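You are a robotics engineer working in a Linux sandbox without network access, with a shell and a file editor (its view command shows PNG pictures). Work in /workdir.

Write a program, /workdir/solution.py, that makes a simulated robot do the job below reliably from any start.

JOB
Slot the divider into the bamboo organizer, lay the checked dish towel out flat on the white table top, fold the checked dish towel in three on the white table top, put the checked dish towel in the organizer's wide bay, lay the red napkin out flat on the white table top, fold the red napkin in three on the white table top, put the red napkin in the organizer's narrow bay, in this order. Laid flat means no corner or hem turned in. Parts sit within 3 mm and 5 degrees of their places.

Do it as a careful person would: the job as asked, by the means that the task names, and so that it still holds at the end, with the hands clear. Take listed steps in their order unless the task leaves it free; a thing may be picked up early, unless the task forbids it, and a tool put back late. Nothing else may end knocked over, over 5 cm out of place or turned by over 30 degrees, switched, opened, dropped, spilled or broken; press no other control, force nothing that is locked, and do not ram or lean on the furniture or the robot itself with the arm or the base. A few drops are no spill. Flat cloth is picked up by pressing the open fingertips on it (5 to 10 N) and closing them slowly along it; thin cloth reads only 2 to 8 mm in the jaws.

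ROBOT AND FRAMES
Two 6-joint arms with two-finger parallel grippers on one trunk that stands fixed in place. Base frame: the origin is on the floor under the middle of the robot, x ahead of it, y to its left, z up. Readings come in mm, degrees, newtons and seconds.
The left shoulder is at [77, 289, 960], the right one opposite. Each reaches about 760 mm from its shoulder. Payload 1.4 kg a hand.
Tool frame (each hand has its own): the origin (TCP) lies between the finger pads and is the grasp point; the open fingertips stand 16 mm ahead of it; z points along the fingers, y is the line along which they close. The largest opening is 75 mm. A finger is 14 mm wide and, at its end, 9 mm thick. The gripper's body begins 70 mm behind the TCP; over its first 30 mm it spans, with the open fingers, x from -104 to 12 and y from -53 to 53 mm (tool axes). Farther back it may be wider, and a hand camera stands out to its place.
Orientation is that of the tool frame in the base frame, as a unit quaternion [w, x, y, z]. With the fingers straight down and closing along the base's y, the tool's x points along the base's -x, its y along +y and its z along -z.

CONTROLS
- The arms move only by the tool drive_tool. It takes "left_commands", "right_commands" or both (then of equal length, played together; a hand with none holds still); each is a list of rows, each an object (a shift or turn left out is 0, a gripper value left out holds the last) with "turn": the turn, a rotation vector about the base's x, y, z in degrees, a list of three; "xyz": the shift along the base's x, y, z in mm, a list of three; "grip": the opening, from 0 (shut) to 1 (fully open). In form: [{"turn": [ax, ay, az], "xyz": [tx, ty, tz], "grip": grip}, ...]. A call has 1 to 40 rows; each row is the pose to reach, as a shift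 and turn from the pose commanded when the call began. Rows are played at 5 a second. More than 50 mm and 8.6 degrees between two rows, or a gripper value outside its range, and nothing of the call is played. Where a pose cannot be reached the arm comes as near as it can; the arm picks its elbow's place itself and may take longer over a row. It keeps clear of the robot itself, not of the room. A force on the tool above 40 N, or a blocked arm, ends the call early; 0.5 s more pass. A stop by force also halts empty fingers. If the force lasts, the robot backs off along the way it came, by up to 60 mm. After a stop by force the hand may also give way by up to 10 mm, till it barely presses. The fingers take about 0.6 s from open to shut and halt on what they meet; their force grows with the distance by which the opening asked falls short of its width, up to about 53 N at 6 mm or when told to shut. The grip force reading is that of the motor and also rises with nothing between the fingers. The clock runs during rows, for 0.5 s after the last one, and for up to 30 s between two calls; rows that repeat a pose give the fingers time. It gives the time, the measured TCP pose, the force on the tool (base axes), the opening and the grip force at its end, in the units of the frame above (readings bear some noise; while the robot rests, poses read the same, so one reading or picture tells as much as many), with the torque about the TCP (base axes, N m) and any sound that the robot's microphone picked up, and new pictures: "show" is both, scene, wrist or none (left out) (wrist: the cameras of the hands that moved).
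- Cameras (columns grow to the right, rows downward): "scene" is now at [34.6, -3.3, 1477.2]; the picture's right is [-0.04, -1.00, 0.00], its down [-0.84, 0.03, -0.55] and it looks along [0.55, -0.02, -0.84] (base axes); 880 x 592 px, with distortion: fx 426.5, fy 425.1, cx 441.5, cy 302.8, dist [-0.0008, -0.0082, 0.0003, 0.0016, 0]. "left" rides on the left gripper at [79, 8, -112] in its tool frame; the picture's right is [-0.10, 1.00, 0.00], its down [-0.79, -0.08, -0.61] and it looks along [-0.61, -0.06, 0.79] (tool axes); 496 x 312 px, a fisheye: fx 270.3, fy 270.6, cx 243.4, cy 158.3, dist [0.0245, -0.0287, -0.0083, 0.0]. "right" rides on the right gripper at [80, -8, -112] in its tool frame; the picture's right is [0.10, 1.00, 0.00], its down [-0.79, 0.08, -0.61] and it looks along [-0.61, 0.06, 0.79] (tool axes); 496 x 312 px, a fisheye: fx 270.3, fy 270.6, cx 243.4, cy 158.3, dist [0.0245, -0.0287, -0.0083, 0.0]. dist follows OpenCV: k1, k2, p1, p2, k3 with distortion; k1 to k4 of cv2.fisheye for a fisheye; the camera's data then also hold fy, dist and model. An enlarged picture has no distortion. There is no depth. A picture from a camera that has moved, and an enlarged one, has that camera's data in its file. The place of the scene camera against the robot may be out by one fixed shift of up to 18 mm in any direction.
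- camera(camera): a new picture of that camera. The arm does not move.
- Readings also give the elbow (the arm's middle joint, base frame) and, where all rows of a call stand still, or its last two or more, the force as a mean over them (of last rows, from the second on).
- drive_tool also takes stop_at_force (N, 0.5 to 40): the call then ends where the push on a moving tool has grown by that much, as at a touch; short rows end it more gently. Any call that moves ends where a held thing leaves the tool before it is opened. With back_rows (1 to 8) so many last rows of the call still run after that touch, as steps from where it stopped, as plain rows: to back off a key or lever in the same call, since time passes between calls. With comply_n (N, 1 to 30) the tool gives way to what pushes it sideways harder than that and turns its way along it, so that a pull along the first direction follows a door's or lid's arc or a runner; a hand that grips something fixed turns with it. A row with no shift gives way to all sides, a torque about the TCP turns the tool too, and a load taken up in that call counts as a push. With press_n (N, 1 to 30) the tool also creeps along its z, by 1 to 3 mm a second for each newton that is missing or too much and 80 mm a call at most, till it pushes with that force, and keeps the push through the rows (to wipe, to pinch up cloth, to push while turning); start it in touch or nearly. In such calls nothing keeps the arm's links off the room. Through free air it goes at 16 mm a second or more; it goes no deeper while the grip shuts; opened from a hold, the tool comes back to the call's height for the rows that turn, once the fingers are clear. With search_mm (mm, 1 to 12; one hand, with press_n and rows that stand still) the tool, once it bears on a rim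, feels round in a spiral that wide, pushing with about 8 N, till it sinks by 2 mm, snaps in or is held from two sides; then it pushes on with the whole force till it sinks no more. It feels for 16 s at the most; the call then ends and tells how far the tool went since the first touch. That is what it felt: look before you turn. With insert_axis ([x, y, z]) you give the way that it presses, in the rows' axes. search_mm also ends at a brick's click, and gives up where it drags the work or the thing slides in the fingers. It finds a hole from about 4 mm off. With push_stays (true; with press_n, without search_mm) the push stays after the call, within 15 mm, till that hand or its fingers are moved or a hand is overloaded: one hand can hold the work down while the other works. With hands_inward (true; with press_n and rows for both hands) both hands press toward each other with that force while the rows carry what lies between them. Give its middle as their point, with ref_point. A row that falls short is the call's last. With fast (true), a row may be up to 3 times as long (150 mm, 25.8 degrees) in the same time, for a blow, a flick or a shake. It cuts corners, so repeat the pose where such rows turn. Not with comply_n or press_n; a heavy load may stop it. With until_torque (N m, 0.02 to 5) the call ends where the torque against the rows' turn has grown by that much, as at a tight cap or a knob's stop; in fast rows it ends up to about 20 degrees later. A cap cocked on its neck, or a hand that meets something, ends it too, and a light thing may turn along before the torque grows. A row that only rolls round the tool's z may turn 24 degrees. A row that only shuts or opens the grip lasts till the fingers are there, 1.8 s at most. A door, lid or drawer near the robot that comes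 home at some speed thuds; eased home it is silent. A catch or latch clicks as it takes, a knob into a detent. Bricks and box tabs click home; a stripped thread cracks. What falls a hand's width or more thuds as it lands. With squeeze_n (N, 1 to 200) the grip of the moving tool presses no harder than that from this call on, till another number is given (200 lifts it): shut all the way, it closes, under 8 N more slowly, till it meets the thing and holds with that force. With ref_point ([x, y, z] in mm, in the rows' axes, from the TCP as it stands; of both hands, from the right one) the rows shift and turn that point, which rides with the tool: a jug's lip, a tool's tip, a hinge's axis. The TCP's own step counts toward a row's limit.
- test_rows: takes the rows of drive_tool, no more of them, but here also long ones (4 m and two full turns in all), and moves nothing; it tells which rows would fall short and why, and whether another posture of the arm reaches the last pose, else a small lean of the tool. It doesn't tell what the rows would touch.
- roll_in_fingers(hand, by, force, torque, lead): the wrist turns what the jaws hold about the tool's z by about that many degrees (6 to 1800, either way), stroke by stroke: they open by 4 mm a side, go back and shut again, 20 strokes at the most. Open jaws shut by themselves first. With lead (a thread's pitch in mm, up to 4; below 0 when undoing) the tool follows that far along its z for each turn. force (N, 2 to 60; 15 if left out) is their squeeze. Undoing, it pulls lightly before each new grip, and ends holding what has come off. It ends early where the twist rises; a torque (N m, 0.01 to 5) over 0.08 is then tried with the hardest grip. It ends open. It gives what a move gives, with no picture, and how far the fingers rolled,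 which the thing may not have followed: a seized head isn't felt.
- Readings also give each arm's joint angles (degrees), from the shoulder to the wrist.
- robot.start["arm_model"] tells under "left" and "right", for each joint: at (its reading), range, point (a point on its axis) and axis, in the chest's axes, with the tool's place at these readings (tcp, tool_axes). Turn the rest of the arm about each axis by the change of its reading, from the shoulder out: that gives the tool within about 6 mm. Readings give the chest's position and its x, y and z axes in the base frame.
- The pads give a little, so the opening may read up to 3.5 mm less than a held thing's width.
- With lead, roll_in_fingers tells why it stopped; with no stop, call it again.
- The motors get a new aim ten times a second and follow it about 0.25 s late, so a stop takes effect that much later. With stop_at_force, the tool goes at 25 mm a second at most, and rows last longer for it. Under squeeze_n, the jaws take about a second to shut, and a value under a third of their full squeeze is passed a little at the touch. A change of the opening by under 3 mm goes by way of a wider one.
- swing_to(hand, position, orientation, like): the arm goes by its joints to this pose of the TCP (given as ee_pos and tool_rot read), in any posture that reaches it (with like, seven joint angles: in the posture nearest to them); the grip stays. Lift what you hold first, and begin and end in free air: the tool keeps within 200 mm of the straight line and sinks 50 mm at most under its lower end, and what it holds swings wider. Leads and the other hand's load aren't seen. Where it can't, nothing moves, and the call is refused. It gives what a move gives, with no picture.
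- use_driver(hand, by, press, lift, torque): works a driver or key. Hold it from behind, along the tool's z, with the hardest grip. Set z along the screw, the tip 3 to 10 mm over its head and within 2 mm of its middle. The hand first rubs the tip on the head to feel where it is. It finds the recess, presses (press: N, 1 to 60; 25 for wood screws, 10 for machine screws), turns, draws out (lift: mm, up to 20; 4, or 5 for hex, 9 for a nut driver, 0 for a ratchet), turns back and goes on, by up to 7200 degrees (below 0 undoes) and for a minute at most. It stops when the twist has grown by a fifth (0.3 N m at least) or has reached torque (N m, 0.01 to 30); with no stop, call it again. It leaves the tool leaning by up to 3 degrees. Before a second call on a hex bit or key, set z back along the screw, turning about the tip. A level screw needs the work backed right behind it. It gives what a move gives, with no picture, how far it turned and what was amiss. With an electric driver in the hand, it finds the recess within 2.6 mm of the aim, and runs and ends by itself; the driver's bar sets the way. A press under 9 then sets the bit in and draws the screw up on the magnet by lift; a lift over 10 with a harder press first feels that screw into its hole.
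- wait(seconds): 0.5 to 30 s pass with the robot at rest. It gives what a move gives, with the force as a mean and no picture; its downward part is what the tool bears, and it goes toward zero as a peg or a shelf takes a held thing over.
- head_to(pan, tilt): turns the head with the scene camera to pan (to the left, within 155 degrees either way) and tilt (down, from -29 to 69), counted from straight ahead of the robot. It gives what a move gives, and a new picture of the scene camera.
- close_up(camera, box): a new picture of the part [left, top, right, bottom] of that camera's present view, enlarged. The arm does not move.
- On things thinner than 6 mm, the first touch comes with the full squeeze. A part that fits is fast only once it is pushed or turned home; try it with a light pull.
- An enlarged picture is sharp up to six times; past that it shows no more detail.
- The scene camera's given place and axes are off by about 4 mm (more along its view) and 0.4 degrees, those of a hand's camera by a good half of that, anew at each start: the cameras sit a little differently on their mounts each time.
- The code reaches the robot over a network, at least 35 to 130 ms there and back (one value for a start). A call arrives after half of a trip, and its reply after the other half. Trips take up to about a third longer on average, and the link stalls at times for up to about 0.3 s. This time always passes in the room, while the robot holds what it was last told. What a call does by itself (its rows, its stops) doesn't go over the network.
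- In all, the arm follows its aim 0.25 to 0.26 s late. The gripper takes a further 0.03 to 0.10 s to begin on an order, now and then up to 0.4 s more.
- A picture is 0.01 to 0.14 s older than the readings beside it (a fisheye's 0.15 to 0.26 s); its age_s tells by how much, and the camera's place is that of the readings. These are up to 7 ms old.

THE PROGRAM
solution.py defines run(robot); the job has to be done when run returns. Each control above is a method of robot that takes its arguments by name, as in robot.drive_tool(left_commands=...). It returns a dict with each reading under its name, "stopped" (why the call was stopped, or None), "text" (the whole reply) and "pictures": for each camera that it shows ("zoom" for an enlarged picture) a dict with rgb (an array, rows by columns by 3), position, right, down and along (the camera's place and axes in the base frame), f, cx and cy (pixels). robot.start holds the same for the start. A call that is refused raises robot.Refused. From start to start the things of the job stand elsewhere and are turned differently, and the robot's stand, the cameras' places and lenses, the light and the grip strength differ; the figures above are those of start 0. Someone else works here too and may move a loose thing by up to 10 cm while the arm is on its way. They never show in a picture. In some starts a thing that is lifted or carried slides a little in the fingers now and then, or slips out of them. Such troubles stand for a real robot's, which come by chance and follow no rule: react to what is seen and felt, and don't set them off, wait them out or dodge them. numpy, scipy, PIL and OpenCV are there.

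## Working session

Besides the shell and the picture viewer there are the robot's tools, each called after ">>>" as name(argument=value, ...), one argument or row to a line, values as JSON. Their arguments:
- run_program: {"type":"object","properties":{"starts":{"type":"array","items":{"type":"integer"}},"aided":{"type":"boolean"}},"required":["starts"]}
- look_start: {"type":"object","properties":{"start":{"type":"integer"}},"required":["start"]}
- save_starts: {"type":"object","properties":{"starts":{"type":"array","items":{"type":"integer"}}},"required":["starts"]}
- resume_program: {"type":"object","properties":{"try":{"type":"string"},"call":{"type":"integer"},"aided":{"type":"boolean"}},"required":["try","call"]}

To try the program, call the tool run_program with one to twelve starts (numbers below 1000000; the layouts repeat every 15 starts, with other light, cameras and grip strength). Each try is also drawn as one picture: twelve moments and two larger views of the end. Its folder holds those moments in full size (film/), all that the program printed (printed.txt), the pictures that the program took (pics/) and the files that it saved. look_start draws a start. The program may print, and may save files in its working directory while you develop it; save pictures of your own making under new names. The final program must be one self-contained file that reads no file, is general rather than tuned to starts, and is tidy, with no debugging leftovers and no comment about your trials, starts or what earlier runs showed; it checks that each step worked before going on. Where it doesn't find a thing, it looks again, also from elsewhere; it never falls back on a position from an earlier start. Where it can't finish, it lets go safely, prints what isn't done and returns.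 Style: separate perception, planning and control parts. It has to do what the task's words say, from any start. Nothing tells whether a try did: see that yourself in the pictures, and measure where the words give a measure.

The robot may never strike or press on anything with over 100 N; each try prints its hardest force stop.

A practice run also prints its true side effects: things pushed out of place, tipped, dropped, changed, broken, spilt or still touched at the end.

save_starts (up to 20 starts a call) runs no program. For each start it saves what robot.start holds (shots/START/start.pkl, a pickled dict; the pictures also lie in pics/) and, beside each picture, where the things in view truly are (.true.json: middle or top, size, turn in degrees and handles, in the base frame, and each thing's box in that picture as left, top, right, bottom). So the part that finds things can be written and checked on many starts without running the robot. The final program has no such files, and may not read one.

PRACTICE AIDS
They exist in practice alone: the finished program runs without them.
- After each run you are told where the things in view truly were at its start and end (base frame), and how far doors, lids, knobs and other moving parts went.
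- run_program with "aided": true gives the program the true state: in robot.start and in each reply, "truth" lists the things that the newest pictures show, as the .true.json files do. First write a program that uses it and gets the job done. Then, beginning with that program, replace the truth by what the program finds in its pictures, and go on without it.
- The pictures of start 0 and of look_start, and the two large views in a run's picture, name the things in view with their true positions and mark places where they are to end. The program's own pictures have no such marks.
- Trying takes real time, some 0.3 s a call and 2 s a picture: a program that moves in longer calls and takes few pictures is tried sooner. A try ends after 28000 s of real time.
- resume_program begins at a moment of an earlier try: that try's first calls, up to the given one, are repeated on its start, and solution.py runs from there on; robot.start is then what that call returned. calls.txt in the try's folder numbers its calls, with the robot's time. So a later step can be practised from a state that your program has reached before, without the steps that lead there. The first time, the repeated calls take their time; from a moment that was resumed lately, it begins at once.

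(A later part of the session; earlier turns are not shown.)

>>> run_program(
  starts=[1,2,3,7,11,12,13,14],
  aided=true,
)

```text
start 1: the program crashed; ended at 32 s after 20 calls; force stops 0; side effects: check towel is still touched; picture: runs/010_start1/film.png
truly, at the start (base frame, mm): bamboo divider middle [677.0, 41.0, 772.0], turned -92.0 degrees; checked dish towel middle [470.0, 49.0, 759.0]; white table top top [635.0, -22.0, 740.0], turned 90.0 degrees; organizer's wide bay top [485.0, -261.0, 744.0], turned 0.0 degrees; red napkin middle [466.0, 353.0, 762.0]; organizer's narrow bay top [485.0, -407.0, 744.0], turned 0.0 degrees; bamboo organizer middle [485.0, -322.0, 762.0], turned 0.0 degrees
truly, at the end (base frame, mm): bamboo divider middle [677.0, 41.0, 772.0], turned -92.0 degrees; checked dish towel middle [469.0, 48.0, 755.0]; organizer's wide bay top [485.0, -261.0, 744.0], turned 0.0 degrees; red napkin middle [466.0, 353.0, 762.0]; organizer's narrow bay top [485.0, -407.0, 744.0], turned 0.0 degrees; bamboo organizer middle [485.0, -322.0, 762.0], turned 0.0 degrees; slotted rest middle [677.0, 41.0, 751.0], turned -92.0 degrees
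{'L': 384}
  corners [[371.0, 108.0, 741.0], [403.0, -46.0, 741.0], [545.0, -16.0, 748.0], [517.0, 165.0, 743.0]] [156.7 157.3 145.3 183.2] top 799.0
    stopped: stopped in row 5 (left hand): the arm was blocked (arm near the other arm); the commanded 
    ! left hand out of reach, approached as far as the arm can: row 10 (row 10: the arm would meet the other arm; short by 7.0 mm and 0.0 degrees)
  pinch 2.0 {'right': (array([414., -35.]), 25, 0, np.float64(-0.0), 0.0), 'left': (array([387., 111.]), -25, 0, np.float64(-0.1), 0.0)} t=15
    ! left hand out of reach, approached as far as the arm can: row 1 (row 1: the arm would meet the other arm; short by 11.0 mm and 1.0 degrees)
    ! right hand out of reach, approached as far as the arm can: row 1 (row 1: the arm would meet the other arm; short by 13.0 mm and 0.0 degrees)
    stopped: stopped in row 2 (left hand): the arm was blocked (arm near the other arm); the commanded 
    ! right hand out of reach, approached as far as the arm can: row 1 (row 1: the arm would meet the other arm; short by 4.0 mm and 0.0 degrees)
  pinch 2.0 {'right': (array([414., -35.]), 25, 0, np.float64(0.1), 0.0), 'left': (array([387., 111.]), -25, 0, np.float64(-0.1), 0.0)} t=21
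    ! left hand out of reach, approached as far as the arm can: row 1 (row 1: the arm would meet the other arm; short by 7.0 mm and 0.0 degrees)
    ! right hand out of reach, approached as far as the arm can: row 1 (row 1: the arm would meet the other arm; short by 8.0 mm and 0.0 degrees)
    stopped: stopped in row 1 (left hand): the arm was blocked (arm near the other arm); the commanded 
    stopped: stopped in row 1 (left hand): the arm was blocked (forearm on the other arm); the commande
    ! left hand out of reach, approached as far as the arm can: row 1 (row 1: the arm would meet the other arm; short by 4.0 mm and 0.0 degrees)
  pinch 2.0 {'right': (array([414., -35.]), 25, 0, np.float64(0.1), 0.0), 'left': (array([387., 111.]), -25, 0, np.float64(-0.2), 0.0)} t=32
Traceback (most recent call last):
  File "solution.py", line 254, in run
    b.grasp(G); lift_lay(b,62,364,V)
    ~~~~~~~^^^
  File "solution.py", line 194, in grasp
    raise RuntimeError('pinch failed')
RuntimeError: pinch failed

start 2: the program crashed; ended at 28 s after 22 calls; force stops 0; side effects: none; picture: runs/010_start2/film.png
truly, at the start (base frame, mm): bamboo divider middle [674.0, 7.0, 772.0], turned -107.0 degrees; checked dish towel middle [470.0, 49.0, 759.0]; white table top top [635.0, -22.0, 740.0], turned 90.0 degrees; organizer's wide bay top [485.0, -261.0, 744.0], turned 0.0 degrees; red napkin middle [466.0, 353.0, 762.0]; organizer's narrow bay top [485.0, -407.0, 744.0], turned 0.0 degrees; bamboo organizer middle [485.0, -322.0, 762.0], turned 0.0 degrees; slotted rest middle [674.0, 7.0, 751.0], turned -107.0 degrees
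truly, at the end (base frame, mm): bamboo divider middle [674.0, 7.0, 772.0], turned -107.0 degrees; checked dish towel middle [470.0, 49.0, 759.0]; white table top top [635.0, -22.0, 740.0], turned 90.0 degrees; organizer's wide bay top [485.0, -261.0, 744.0], turned 0.0 degrees; red napkin middle [466.0, 353.0, 762.0]; organizer's narrow bay top [485.0, -407.0, 744.0], turned 0.0 degrees; slotted rest middle [674.0, 7.0, 751.0], turned -107.0 degrees; bamboo organizer middle [485.0, -322.0, 762.0], turned 0.0 degrees
.0], [517.0, 165.0, 743.0]] [156.7 157.3 145.3 183.2] top 799.0
    ! left hand out of reach, approached as far as the arm can: row 4 (row 4: the arm would meet the other arm; short by 23.0 mm and 2.0 degrees)
    ! right hand out of reach, approached as far as the arm can: row 4 (row 4: the arm would meet the other arm; short by 23.0 mm and 2.0 degrees)
    ! the right forearm leant on something, up to 5 N
    ! the right forearm leant on something, up to 6 N
    stopped: stopped in row 2 (left hand): the arm was blocked (forearm on the other arm); the commande
  pinch 2.0 {'right': (array([414., -35.]), 25, 0, np.float64(-0.3), 0.0), 'left': (array([387., 111.]), -25, 0, np.float64(-0.2), 0.0)} t=13
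    ! left hand out of reach, approached as far as the arm can: row 1 (row 1: the arm would meet the other arm; short by 8.0 mm and 0.0 degrees)
    ! right hand out of reach, approached as far as the arm can: row 1 (row 1: the arm would meet the other arm; short by 8.0 mm and 0.0 degrees)
    stopped: stopped in row 1 (left hand): the arm was blocked (forearm on the other arm); the commande
    ! the left forearm leant on something, up to 7 N
    stopped: stopped in row 4 (left hand): the arm was blocked (forearm on the other arm); the commande
  pinch 2.0 {'right': (array([414., -35.]), 25, 0, np.float64(-0.5), 0.0), 'left': (array([387., 111.]), -25, 0, np.float64(-0.2), 0.0)} t=20
    ! left hand out of reach, approached as far as the arm can: row 1 (row 1: the arm would meet the other arm; short by 12.0 mm and 0.0 degrees)
    ! right hand out of reach, approached as far as the arm can: row 1 (row 1: the arm would meet the other arm; short by 7.0 mm and 0.0 degrees)
    ! the right forearm leant on something, up to 5 N
    ! the left forearm leant on something, up to 6 N
    stopped: stopped in row 2 (left hand): the arm was blocked (forearm on the other arm); the commande
  pinch 0.9 {'right': (array([414., -35.]), 25, 0, np.float64(-0.3), 0.0), 'left': (array([387., 111.]), -25, 0, np.float64(-0.1), 0.2)} t=28
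Traceback (most recent call last):
  File "solution.py", line 254, in run
    b.grasp(G); lift_lay(b,62,364,V)
    ~~~~~~~^^^
  File "solution.py", line 194, in grasp
    raise RuntimeError('pinch failed')
RuntimeError: pinch failed

start 3: the program crashed; ended at 161 s after 104 calls; force stops 0; side effects: none; picture: runs/010_start3/film.png
truly, at the start (base frame, mm): bamboo divider middle [653.0, 1.0, 772.0], turned -86.0 degrees; checked dish towel middle [470.0, 49.0, 759.0]; white table top top [635.0, -22.0, 740.0], turned 90.0 degrees; organizer's wide bay top [485.0, -261.0, 744.0], turned 0.0 degrees; red napkin middle [466.0, 353.0, 762.0]; organizer's narrow bay top [485.0, -407.0, 744.0], turned 0.0 degrees; bamboo organizer middle [485.0, -322.0, 762.0], turned 0.0 degrees; slotted rest middle [653.0, 1.0, 751.0], turned -86.0 degrees
truly, at the end (base frame, mm): bamboo divider middle [653.0, 1.0, 772.0], turned -86.0 degrees; checked dish towel middle [537.0, 44.0, 750.0]; white table top top [635.0, -22.0, 740.0], turned 90.0 degrees; organizer's wide bay top [485.0, -261.0, 744.0], turned 0.0 degrees; red napkin middle [466.0, 353.0, 762.0]; organizer's narrow bay top [485.0, -407.0, 744.0], turned 0.0 degrees; slotted rest middle [653.0, 1.0, 751.0], turned -86.0 degrees; bamboo organizer middle [485.0, -322.0, 762.0], turned 0.0 degrees
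 arm; short by 3.0 mm and 0.0 degrees)
    ! left hand out of reach, approached as far as the arm can: row 1 (row 1: the arm would meet the other arm; short by 8.0 mm and 1.0 degrees)
    ! right hand out of reach, approached as far as the arm can: row 1 (row 1: the arm would meet the other arm; short by 9.0 mm and 1.0 degrees)
    stopped: stopped in row 1 (left hand): the arm was blocked (hand on the other arm); the commanded p
    stopped: stopped in row 2 (left hand): the arm was blocked (hand on the other arm); the commanded p
  pinch 2.0 {'left': (array([ 541., -121.]), -41, 38, np.float64(-1.3), 0.0), 'right': (array([ 621., -103.]), 19, 28, np.float64(3.8), 0.1)} t=144
    ! left hand out of reach, approached as far as the arm can: row 1 (row 1: the arm would meet the other arm; short by 10.0 mm and 1.0 degrees)
    ! right hand out of reach, approached as far as the arm can: row 1 (row 1: the arm would meet the other arm; short by 4.0 mm and 0.0 degrees)
    stopped: stopped in row 1 (left hand): the arm was blocked (hand on the other arm); the commanded p
  pinch 2.0 {'left': (array([ 541., -121.]), -41, 38, np.float64(-1.3), 0.1), 'right': (array([ 621., -103.]), 19, 28, np.float64(4.9), 0.2)} t=151
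    ! left hand out of reach, approached as far as the arm can: row 1 (row 1: the arm would meet the other arm; short by 12.0 mm and 1.0 degrees)
    ! right hand out of reach, approached as far as the arm can: row 1 (row 1: the arm would meet the other arm; short by 8.0 mm and 1.0 degrees)
    ! left hand out of reach, approached as far as the arm can: row 1 (row 1: the arm would meet the other arm; short by 6.0 mm and 1.0 degrees)
    stopped: stopped in row 1 (right hand): the arm was blocked (forearm on the other arm); the command
    ! the right forearm leant on something, up to 5 N
  pinch None {'left': (array([ 541., -121.]), -41, 38, np.float64(-3.3), 0.0), 'right': (array([ 621., -103.]), 19, 28, np.float64(5.9), 0.2)} t=161
Traceback (most recent call last):
  File "solution.py", line 260, in run
    fold(b,C,-1,V); corners(b,'towel')
    ~~~~^^^^^^^^^^
  File "solution.py", line 234, in fold
    b.grasp(G)
    ~~~~~~~^^^
  File "solution.py", line 194, in grasp
    raise RuntimeError('pinch failed')
RuntimeError: pinch failed

start 7: the program crashed; ended at 26 s after 20 calls; force stops 0; side effects: none; picture: runs/010_start7/film.png
truly, at the start (base frame, mm): bamboo divider middle [704.0, -12.0, 772.0], turned -117.0 degrees; checked dish towel middle [470.0, 49.0, 759.0]; white table top top [635.0, -22.0, 740.0], turned 90.0 degrees; organizer's wide bay top [485.0, -261.0, 744.0], turned 0.0 degrees; red napkin middle [466.0, 353.0, 762.0]; organizer's narrow bay top [485.0, -407.0, 744.0], turned 0.0 degrees; bamboo organizer middle [485.0, -322.0, 762.0], turned 0.0 degrees; slotted rest middle [704.0, -12.0, 751.0], turned -117.0 degrees
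truly, at the end (base frame, mm): bamboo divider middle [704.0, -12.0, 772.0], turned -117.0 degrees; checked dish towel middle [470.0, 49.0, 759.0]; white table top top [635.0, -22.0, 740.0], turned 90.0 degrees; organizer's wide bay top [485.0, -261.0, 744.0], turned 0.0 degrees; red napkin middle [466.0, 353.0, 762.0]; bamboo organizer middle [485.0, -322.0, 762.0], turned 0.0 degrees; slotted rest middle [704.0, -12.0, 751.0], turned -117.0 degrees
384}
  corners [[371.0, 108.0, 741.0], [403.0, -46.0, 741.0], [545.0, -16.0, 748.0], [517.0, 165.0, 743.0]] [156.7 157.3 145.3 183.2] top 799.0
    ! left hand out of reach, approached as far as the arm can: row 4 (row 4: the arm would meet the other arm; short by 11.0 mm and 1.0 degrees)
    ! right hand out of reach, approached as far as the arm can: row 4 (row 4: the arm would meet the other arm; short by 11.0 mm and 1.0 degrees)
    ! left hand out of reach, approached as far as the arm can: row 1 (row 1: the arm would meet the other arm; short by 6.0 mm and 0.0 degrees)
  pinch 2.0 {'right': (array([414., -35.]), 25, 0, np.float64(-0.1), 0.1), 'left': (array([387., 111.]), -25, 0, np.float64(-0.3), 0.0)} t=13
    ! left hand out of reach, approached as far as the arm can: row 1 (row 1: the arm would meet the other arm; short by 8.0 mm and 1.0 degrees)
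    ! right hand out of reach, approached as far as the arm can: row 1 (row 1: the arm would meet the other arm; short by 8.0 mm and 1.0 degrees)
    stopped: stopped in row 1 (left hand): the arm was blocked (arm near the other arm); the commanded 
    stopped: stopped in row 2 (left hand): the arm was blocked (arm near the other arm); the commanded 
  pinch 2.0 {'right': (array([414., -35.]), 25, 0, np.float64(-0.1), 0.1), 'left': (array([387., 111.]), -25, 0, np.float64(-0.3), 0.1)} t=19
    ! left hand out of reach, approached as far as the arm can: row 1 (row 1: the arm would meet the other arm; short by 13.0 mm and 2.0 degrees)
    ! right hand out of reach, approached as far as the arm can: row 1 (row 1: the arm would meet the other arm; short by 15.0 mm and 1.0 degrees)
    stopped: stopped in row 2 (left hand): the arm was blocked (arm near the other arm); the commanded 
    ! right hand out of reach, approached as far as the arm can: row 3 (row 3: the arm would meet the other arm; short by 4.0 mm and 0.0 degrees)
  pinch 2.0 {'right': (array([414., -35.]), 25, 0, np.float64(-0.1), 0.0), 'left': (array([387., 111.]), -25, 0, np.float64(-0.3), 0.1)} t=26
Traceback (most recent call last):
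  File "solution.py", line 254, in run
    b.grasp(G); lift_lay(b,62,364,V)
    ~~~~~~~^^^
  File "solution.py", line 194, in grasp
    raise RuntimeError('pinch failed')
RuntimeError: pinch failed

start 11: the program crashed; ended at 30 s after 21 calls; force stops 0; side effects: check towel is still touched; picture: runs/010_start11/film.png
truly, at the start (base frame, mm): bamboo divider middle [722.0, -64.0, 772.0], turned -88.0 degrees; checked dish towel middle [470.0, 49.0, 759.0]; white table top top [635.0, -22.0, 740.0], turned 90.0 degrees; organizer's wide bay top [485.0, -261.0, 744.0], turned 0.0 degrees; red napkin middle [466.0, 353.0, 762.0]; organizer's narrow bay top [485.0, -407.0, 744.0], turned 0.0 degrees; bamboo organizer middle [485.0, -322.0, 762.0], turned 0.0 degrees
truly, at the end (base frame, mm): bamboo divider middle [722.0, -64.0, 772.0], turned -88.0 degrees; checked dish towel middle [469.0, 49.0, 756.0]; white table top top [635.0, -22.0, 740.0], turned 90.0 degrees; organizer's wide bay top [485.0, -261.0, 744.0], turned 0.0 degrees; red napkin middle [466.0, 353.0, 762.0]; organizer's narrow bay top [485.0, -407.0, 744.0], turned 0.0 degrees; bamboo organizer middle [485.0, -322.0, 762.0], turned 0.0 degrees; slotted rest middle [722.0, -64.0, 751.0], turned -88.0 degrees
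{'h': 0.9, 'L': 384}
  corners [[371.0, 108.0, 741.0], [403.0, -46.0, 741.0], [545.0, -16.0, 748.0], [517.0, 165.0, 743.0]] [156.7 157.3 145.3 183.2] top 799.0
    stopped: stopped in row 5 (left hand): the arm was blocked (arm near the other arm); the commanded 
    ! left hand out of reach, approached as far as the arm can: row 9 (row 9: the arm would meet the other arm; short by 7.0 mm and 0.0 degrees)
  pinch 1.3 {'right': (array([414., -35.]), 25, 0, np.float64(-0.0), 0.0), 'left': (array([387., 111.]), -25, 0, np.float64(-0.7), 0.1)} t=15
    ! left hand out of reach, approached as far as the arm can: row 1 (row 1: the arm would meet the other arm; short by 13.0 mm and 0.0 degrees)
    ! right hand out of reach, approached as far as the arm can: row 1 (row 1: the arm would meet the other arm; short by 9.0 mm and 0.0 degrees)
    stopped: stopped in row 2 (left hand): the arm was blocked (arm near the other arm); the commanded 
  pinch 2.0 {'right': (array([414., -35.]), 25, 0, np.float64(-0.1), 0.3), 'left': (array([387., 111.]), -25, 0, np.float64(-0.9), 0.0)} t=22
    ! left hand out of reach, approached as far as the arm can: row 1 (row 1: the arm would meet the other arm; short by 8.0 mm and 0.0 degrees)
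    ! right hand out of reach, approached as far as the arm can: row 1 (row 1: the arm would meet the other arm; short by 8.0 mm and 0.0 degrees)
    stopped: stopped in row 1 (left hand): the arm was blocked (arm near the other arm); the commanded 
    stopped: stopped in row 1 (left hand): the arm was blocked (arm near the other arm); the commanded 
    ! left hand out of reach, approached as far as the arm can: row 3 (row 3: the arm would meet the other arm; short by 4.0 mm and 0.0 degrees)
  pinch 2.0 {'right': (array([414., -35.]), 25, 0, np.float64(-0.1), 0.0), 'left': (array([387., 111.]), -25, 0, np.float64(-1.0), 0.2)} t=30
Traceback (most recent call last):
  File "solution.py", line 254, in run
    b.grasp(G); lift_lay(b,62,364,V)
    ~~~~~~~^^^
  File "solution.py", line 194, in grasp
    raise RuntimeError('pinch failed')
RuntimeError: pinch failed

start 12: the program crashed; ended at 25 s after 20 calls; force stops 0; side effects: none; picture: runs/010_start12/film.png
truly, at the start (base frame, mm): bamboo divider middle [657.0, -8.0, 772.0], turned -93.0 degrees; checked dish towel middle [470.0, 49.0, 759.0]; white table top top [635.0, -22.0, 740.0], turned 90.0 degrees; organizer's wide bay top [485.0, -261.0, 744.0], turned 0.0 degrees; red napkin middle [466.0, 353.0, 762.0]; organizer's narrow bay top [485.0, -407.0, 744.0], turned 0.0 degrees; bamboo organizer middle [485.0, -322.0, 762.0], turned 0.0 degrees; slotted rest middle [657.0, -8.0, 751.0], turned -93.0 degrees
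truly, at the end (base frame, mm): bamboo divider middle [657.0, -8.0, 772.0], turned -93.0 degrees; checked dish towel middle [470.0, 49.0, 759.0]; white table top top [635.0, -22.0, 740.0], turned 90.0 degrees; organizer's wide bay top [485.0, -261.0, 744.0], turned 0.0 degrees; red napkin middle [466.0, 353.0, 762.0]; organizer's narrow bay top [485.0, -407.0, 744.0], turned 0.0 degrees; slotted rest middle [657.0, -8.0, 751.0], turned -93.0 degrees; bamboo organizer middle [485.0, -322.0, 762.0], turned 0.0 degrees
{'ins': 15, 'along': 1, 'w': 60, 'L': 384}
  corners [[371.0, 108.0, 741.0], [403.0, -46.0, 741.0], [545.0, -16.0, 748.0], [517.0, 165.0, 743.0]] [156.7 157.3 145.3 183.2] top 799.0
    ! left hand out of reach, approached as far as the arm can: row 4 (row 4: the arm would meet the other arm; short by 11.0 mm and 1.0 degrees)
    ! right hand out of reach, approached as far as the arm can: row 4 (row 4: the arm would meet the other arm; short by 10.0 mm and 1.0 degrees)
    stopped: stopped in row 2 (left hand): the arm was blocked (arm near the other arm); the commanded 
  pinch 2.0 {'right': (array([414., -35.]), 25, 0, np.float64(-0.1), 0.0), 'left': (array([387., 111.]), -25, 0, np.float64(-0.2), 0.0)} t=13
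    ! left hand out of reach, approached as far as the arm can: row 1 (row 1: the arm would meet the other arm; short by 8.0 mm and 1.0 degrees)
    ! right hand out of reach, approached as far as the arm can: row 1 (row 1: the arm would meet the other arm; short by 9.0 mm and 1.0 degrees)
    stopped: stopped in row 1 (left hand): the arm was blocked (arm near the other arm); the commanded 
    stopped: stopped in row 3 (left hand): the arm was blocked (arm near the other arm); the commanded 
  pinch 2.0 {'right': (array([414., -35.]), 25, 0, np.float64(-0.1), 0.0), 'left': (array([387., 111.]), -25, 0, np.float64(-0.3), 0.3)} t=19
    ! left hand out of reach, approached as far as the arm can: row 1 (row 1: the arm would meet the other arm; short by 11.0 mm and 2.0 degrees)
    ! right hand out of reach, approached as far as the arm can: row 1 (row 1: the arm would meet the other arm; short by 15.0 mm and 2.0 degrees)
    stopped: stopped in row 3 (left hand): the arm was blocked (forearm on the other arm); the commande
  pinch 2.0 {'right': (array([414., -35.]), 25, 0, np.float64(-0.2), 0.1), 'left': (array([387., 111.]), -25, 0, np.float64(-0.1), 0.0)} t=25
Traceback (most recent call last):
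  File "solution.py", line 254, in run
    b.grasp(G); lift_lay(b,62,364,V)
    ~~~~~~~^^^
  File "solution.py", line 194, in grasp
    raise RuntimeError('pinch failed')
RuntimeError: pinch failed

start 13: the program crashed; ended at 24 s after 20 calls; force stops 0; side effects: none; picture: runs/010_start13/film.png
truly, at the start (base frame, mm): bamboo divider middle [693.0, 1.0, 772.0], turned -64.0 degrees; checked dish towel middle [470.0, 49.0, 759.0]; white table top top [635.0, -22.0, 740.0], turned 90.0 degrees; organizer's wide bay top [485.0, -261.0, 744.0], turned 0.0 degrees; red napkin middle [466.0, 353.0, 762.0]; organizer's narrow bay top [485.0, -407.0, 744.0], turned 0.0 degrees; bamboo organizer middle [485.0, -322.0, 762.0], turned 0.0 degrees
truly, at the end (base frame, mm): bamboo divider middle [693.0, 1.0, 772.0], turned -64.0 degrees; checked dish towel middle [470.0, 49.0, 759.0]; white table top top [635.0, -22.0, 740.0], turned 90.0 degrees; organizer's wide bay top [485.0, -261.0, 744.0], turned 0.0 degrees; red napkin middle [466.0, 353.0, 762.0]; organizer's narrow bay top [485.0, -407.0, 744.0], turned 0.0 degrees; bamboo organizer middle [485.0, -322.0, 762.0], turned 0.0 degrees; slotted rest middle [693.0, 1.0, 751.0], turned -64.0 degrees
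, [545.0, -16.0, 748.0], [517.0, 165.0, 743.0]] [156.7 157.3 145.3 183.2] top 799.0
    ! left hand out of reach, approached as far as the arm can: row 4 (row 4: the arm would meet the other arm; short by 10.0 mm and 1.0 degrees)
    ! right hand out of reach, approached as far as the arm can: row 4 (row 4: the arm would meet the other arm; short by 11.0 mm and 1.0 degrees)
    stopped: stopped in row 2 (left hand): the arm was blocked (arm near the other arm); the commanded 
    ! left hand out of reach, approached as far as the arm can: row 1 (row 1: the arm would meet the other arm; short by 3.0 mm and 0.0 degrees)
  pinch 2.0 {'right': (array([414., -35.]), 25, 0, np.float64(-0.2), 0.0), 'left': (array([387., 111.]), -25, 0, np.float64(-0.4), 0.0)} t=12
    ! left hand out of reach, approached as far as the arm can: row 1 (row 1: the arm would meet the other arm; short by 8.0 mm and 1.0 degrees)
    ! right hand out of reach, approached as far as the arm can: row 1 (row 1: the arm would meet the other arm; short by 9.0 mm and 1.0 degrees)
    stopped: stopped in row 1 (left hand): the arm was blocked (arm near the other arm); the commanded 
    stopped: stopped in row 2 (left hand): the arm was blocked (arm near the other arm); the commanded 
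  pinch 2.0 {'right': (array([414., -35.]), 25, 0, np.float64(-0.2), 0.0), 'left': (array([387., 111.]), -25, 0, np.float64(-0.5), 0.0)} t=18
    ! left hand out of reach, approached as far as the arm can: row 1 (row 1: the arm would meet the other arm; short by 8.0 mm and 1.0 degrees)
    ! right hand out of reach, approached as far as the arm can: row 1 (row 1: the arm would meet the other arm; short by 8.0 mm and 1.0 degrees)
    stopped: stopped in row 1 (left hand): the arm was blocked (arm near the other arm); the commanded 
    stopped: stopped in row 1 (left hand): the arm was blocked (arm near the other arm); the commanded 
  pinch 2.0 {'right': (array([414., -35.]), 25, 0, np.float64(-0.2), 0.0), 'left': (array([387., 111.]), -25, 0, np.float64(-0.6), 0.0)} t=24
Traceback (most recent call last):
  File "solution.py", line 254, in run
    b.grasp(G); lift_lay(b,62,364,V)
    ~~~~~~~^^^
  File "solution.py", line 194, in grasp
    raise RuntimeError('pinch failed')
RuntimeError: pinch failed

start 14: the program crashed; ended at 97 s after 58 calls; force stops 0; side effects: check towel is still touched; picture: runs/010_start14/film.png
truly, at the start (base frame, mm): bamboo divider middle [673.0, -45.0, 772.0], turned -90.0 degrees; checked dish towel middle [470.0, 49.0, 759.0]; white table top top [635.0, -22.0, 740.0], turned 90.0 degrees; organizer's wide bay top [485.0, -261.0, 744.0], turned 0.0 degrees; red napkin middle [466.0, 353.0, 762.0]; organizer's narrow bay top [485.0, -407.0, 744.0], turned 0.0 degrees; bamboo organizer middle [485.0, -322.0, 762.0], turned 0.0 degrees
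truly, at the end (base frame, mm): bamboo divider middle [673.0, -45.0, 772.0], turned -90.0 degrees; checked dish towel middle [486.0, 141.0, 742.0]; white table top top [635.0, -22.0, 740.0], turned 90.0 degrees; organizer's wide bay top [485.0, -261.0, 744.0], turned 0.0 degrees; red napkin middle [471.0, 364.0, 760.0]; organizer's narrow bay top [485.0, -407.0, 744.0], turned 0.0 degrees; slotted rest middle [673.0, -45.0, 751.0], turned -90.0 degrees
runk or arm so far: 79 N
    ! the right forearm leant on something, up to 30 N
    ! hardest press of base, trunk or arm so far: 79 N
    ! the right forearm leant on something, up to 34 N
    ! hardest press of base, trunk or arm so far: 79 N
    ! the right forearm leant on something, up to 33 N
    ! hardest press of base, trunk or arm so far: 79 N
    ! the right forearm leant on something, up to 30 N
    ! hardest press of base, trunk or arm so far: 79 N
    ! the right forearm leant on something, up to 34 N
    ! hardest press of base, trunk or arm so far: 79 N
    ! the right forearm leant on something, up to 40 N
    ! hardest press of base, trunk or arm so far: 79 N
    stopped: stopped in row 3 (right hand): the arm was blocked (forearm on the other arm); the command
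    ! the left forearm leant on something, up to 14 N
    ! hardest press of base, trunk or arm so far: 79 N
  pinch None {'right': (array([411., 304.]), 60, 54, np.float64(0.0), 2.8), 'left': (array([565., 256.]), -5, 6, np.float64(0.1), 0.0)} t=90
    ! left hand out of reach, approached as far as the arm can: row 1 (row 1: joint 3 at its end (1 is at the shoulder); short by 16.0 mm and 0.0 degrees)
    ! the right forearm leant on something, up to 11 N
    ! hardest press of base, trunk or arm so far: 79 N
    ! left hand out of reach, approached as far as the arm can: row 3 (row 3: joint 3 at its end (1 is at the shoulder); short by 9.0 mm and 0.0 degrees)
    ! the left forearm leant on something, up to 30 N
    ! hardest press of base, trunk or arm so far: 79 N
    ! the left forearm leant on something, up to 32 N
    ! hardest press of base, trunk or arm so far: 79 N
    ! the left forearm leant on something, up to 32 N
    ! hardest press of base, trunk or arm so far: 79 N
    ! the left forearm leant on something, up to 30 N
    ! hardest press of base, trunk or arm so far: 79 N
  pinch 2.0 {'left': (array([565., 256.]), -5, 6, np.float64(-0.0), 0.0)} t=97
Traceback (most recent call last):
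  File "solution.py", line 259, in run
    fold(b,C,1,V); C1=corners(b,'towel')
    ~~~~^^^^^^^^^
  File "solution.py", line 234, in fold
    b.grasp(G)
    ~~~~~~~^^^
  File "solution.py", line 194, in grasp
    raise RuntimeError('pinch failed')
RuntimeError: pinch failed
```

```bash
cd /workdir; ls; ls dev runs; cat dev/lib.py
```

```text
dev
pics
runs
shots
solution.py
start0
dev:
cl.py
ctl.py
divreach.py
e1.py
e2.py
e3.py
e4.py
e5.py
e6.py
kin.py
lib.py
m0.png
m1.png
m2.png
mk.sh
s.png
sheet.py
show.sh
t1.py
t2.py

runs:
002_start0
003_start0
004_start0
005_start0
006_start0
007_start0
008_start0
009_start1
009_start2
009_start3
010_start1
010_start11
010_start12
010_start13
010_start14
010_start2
010_start3
010_start7
import numpy as np, time, pickle, cv2
from scipy.spatial.transform import Rotation as R

SIDE={'left':1.0,'right':-1.0}
UP=np.array([0,0,1.0])
np.set_printoptions(precision=1,suppress=True,linewidth=200)
def unit(v):
    v=np.asarray(v,float); return v/np.linalg.norm(v,axis=-1,keepdims=True)
def rot(axis,deg): return R.from_rotvec(unit(axis)*np.radians(deg)).as_matrix()
def rotvec(M): return np.degrees(R.from_matrix(M).as_rotvec())
def heading(deg): return np.array([np.cos(np.radians(deg)),np.sin(np.radians(deg)),0.0])
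DOWN=np.diag([-1.0,1.0,-1.0])
def tool(yaw=0,pitch=0,roll=0):
    """yaw: heading of the tool's -x; pitch leans the fingers toward that heading; roll leans them to its left."""
    return rot(UP,yaw)@rot([1,0,0],roll)@rot([0,1,0],-pitch)@DOWN

def joints(hand,p,M):
    base=np.array([60,300*SIDE[hand],960.0])
    w=np.asarray(p,float)-M@np.array([44,0,166.3])-base
    az=np.arctan2(w[1],w[0]); er=np.array([np.cos(az),np.sin(az),0]); et=np.array([-er[1],er[0],0])
    z=M[:,2]; q5=np.degrees(np.arccos(np.clip(z@et,-1,1)))
    pit=np.arctan2(z@er,z[2])%(2*np.pi)
    a=np.sin(pit)*er+np.cos(pit)*UP; b=-np.cos(pit)*er+np.sin(pit)*UP
    q6=np.degrees(np.arctan2(M[:,1]@b,-M[:,0]@b))
    v=w-74.1*a; r,h=v@er-20,v[2]; L1,L2=264,252.3
    c=(r*r+h*h-L1*L1-L2*L2)/(2*L1*L2)
    if abs(c)>1: return None
    e=np.arccos(c); q2=np.arctan2(r,h)-np.arctan2(L2*np.sin(e),L1+L2*np.cos(e))
    q2=np.degrees(q2); q3=np.degrees(e)+13.8
    return np.array([-SIDE[hand]*np.degrees(az),q2,q3,np.degrees(pit)-q2-q3,q5,q6])
LO=np.array([-148,-88,28,-88,2,-118.]); HI=np.array([173,118,175,88,178,118.])
def margin(hand,p,M):
    q=joints(hand,p,M)
    return -99 if q is None else min((q-LO).min(),(HI-q).min())
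def azim(hand,p): return np.degrees(np.arctan2(p[1]-300*SIDE[hand],p[0]-60))
def min_pitch(hand,p,yaw,lo=0,m=4):
    for t in range(lo,91,2):
        if margin(hand,p,tool(yaw,t))>=m: return t
    return None

class Cam:
    def __init__(s,d):
        s.d=d; s.rgb=d.get('rgb'); s.p=np.array(d['position'],float); s.M=np.array([d['right'],d['down'],d['along']],float)
        s.f=d['f']; s.fy=d.get('fy',d['f']); s.c=np.array([d['cx'],d['cy']]); s.dist=np.array(d.get('dist',[0]*5),float); s.fish=d.get('model')=='fisheye'
        s.K=np.array([[s.f,0,s.c[0]],[0,s.fy,s.c[1]],[0,0,1.]])
    def proj(s,P):
        P=np.asarray(P,float); X=((P.reshape(-1,3)-s.p)@s.M.T).reshape(-1,1,3)
        uv=(cv2.fisheye.projectPoints if s.fish else cv2.projectPoints)(X,np.zeros(3),np.zeros(3),s.K,s.dist)[0]
        return uv.reshape(P.shape[:-1]+(2,))
    def ray(s,uv):
        uv=np.asarray(uv,float); x=(cv2.fisheye.undistortPoints if s.fish else cv2.undistortPoints)(uv.reshape(-1,1,2),s.K,s.dist).reshape(-1,2)
        return (np.c_[x,np.ones(len(x))]@s.M).reshape(uv.shape[:-1]+(3,))
    def onz(s,uv,z):
        r=s.ray(uv); return s.p+r*((z-s.p[2])/r[...,2])[...,None]

class Bot:
    def __init__(s,robot):
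        s.r=robot; s.st=dict(robot.start); s.pics=dict(robot.start.get('pictures',{})); s.t0=time.time(); s.n=0
    def note(s,o):
        s.n+=1; s.st.update(o); s.pics.update(o.get('pictures',{})); return o
    def call(s,name,**kw): return s.note(getattr(s.r,name)(**kw))
    def pos(s,h): return np.array(s.st[h+'_ee_pos'])
    def rot(s,h):
        q=s.st[h+'_tool_rot']; return R.from_quat([q[1],q[2],q[3],q[0]]).as_matrix()
    def force(s,h): return np.array(s.st[h+'_wrist_force'])
    def opening(s,h): return s.st[h+'_opening']
    def truth(s,name):
        for t in s.st.get('truth',[]):
            if name in t['name']: return t
    def log(s,tag,*hands):
        print(f"[{s.n} t={s.st['time']:.1f} real={time.time()-s.t0:.0f}] {tag}",*[f"| {h} p={s.pos(h)} F={s.force(h)} o={s.opening(h)} gf={s.st[h+'_finger_force']}" for h in hands],flush=True)
    def rows(s,plan,**kw):
        """plan: hand -> list of (pos, M, grip) absolute, one per row"""
        p0={h:(s.pos(h),s.rot(h)) for h in plan}; n=len(next(iter(plan.values()))); show=kw.pop('show',None)
        for i in range(0,n,40):
            a={}
            for h,L in plan.items():
                P,M=p0[h]; rows=[]
                for p,m,g in L[i:i+40]:
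                    row=dict(xyz=(p-P).tolist(),turn=rotvec(m@M.T).tolist())
                    if g is not None: row['grip']=float(g)
                    rows.append(row)
                a[h+'_commands']=rows; p0[h]=L[i:i+40][-1][:2]
            if show and i+40>=n: a['show']=show
            o=s.call('drive_tool',**a,**kw)
            for l in o['text'].split('\n'):
                if not any(k in l for k in ('time:','_ee_pos','_tool_rot','wrist_force','ft_torque','_opening','finger_force','joint angles','_elbow','chest','head pan','mean force','joints allow','stops so far','stopped in row')): print('    !',l[:260])
            if o['stopped']: print('    stopped:',o['stopped'][:90]) if 'as was asked' not in o['stopped'] else None; break
        return o
    def move(s,ways,step=40,turn=8,hold=0,**kw):
        """ways: hand -> list of waypoints (pos, M or None, grip or None)"""
        cur={h:(s.pos(h),s.rot(h)) for h in ways}; plan={h:[] for h in ways}
        steps=step if isinstance(step,(list,tuple)) else [step]*99
        for k in range(len(next(iter(ways.values())))):
            seg={}; n=1
            for h,W in ways.items():
                p,m,g=(tuple(W[k])+(None,None))[:3]; p=cur[h][0] if p is None else np.array(p,float); m=cur[h][1] if m is None else m
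                rv=rotvec(m@cur[h][1].T); seg[h]=(p,m,g,rv)
                n=max(n,int(np.ceil(np.linalg.norm(p-cur[h][0])/steps[k])),int(np.ceil(np.linalg.norm(rv)/turn)))
            for h,(p,m,g,rv) in seg.items():
                P,M=cur[h]
                plan[h]+=[(P+(p-P)*i/n,R.from_rotvec(np.radians(rv)*i/n).as_matrix()@M,g) for i in range(1,n+1)]
                cur[h]=(p,m)
        for h in plan: plan[h]+=[plan[h][-1]]*hold
        return s.rows(plan,**kw)
    def go(s,h,p,M=None,g=None,**kw): return s.move({h:[(p,M,g)]},**kw)
    def zoom(s,P,pad=20,cam='scene'):
        uv=Cam(s.pics[cam]).proj(np.array(P,float).reshape(-1,3)); a=uv.min(0)-pad; b=uv.max(0)+pad
        H,W=s.pics[cam]['rgb'].shape[:2]
        o=s.call('close_up',camera=cam,box=[int(max(a[0],0)),int(max(a[1],0)),int(min(b[0],W)),int(min(b[1],H))])
        return Cam(o['pictures']['zoom'])
PARK={h:(np.array([250,400*SIDE[h],1020.]),tool(25*SIDE[h],5)) for h in SIDE}
```

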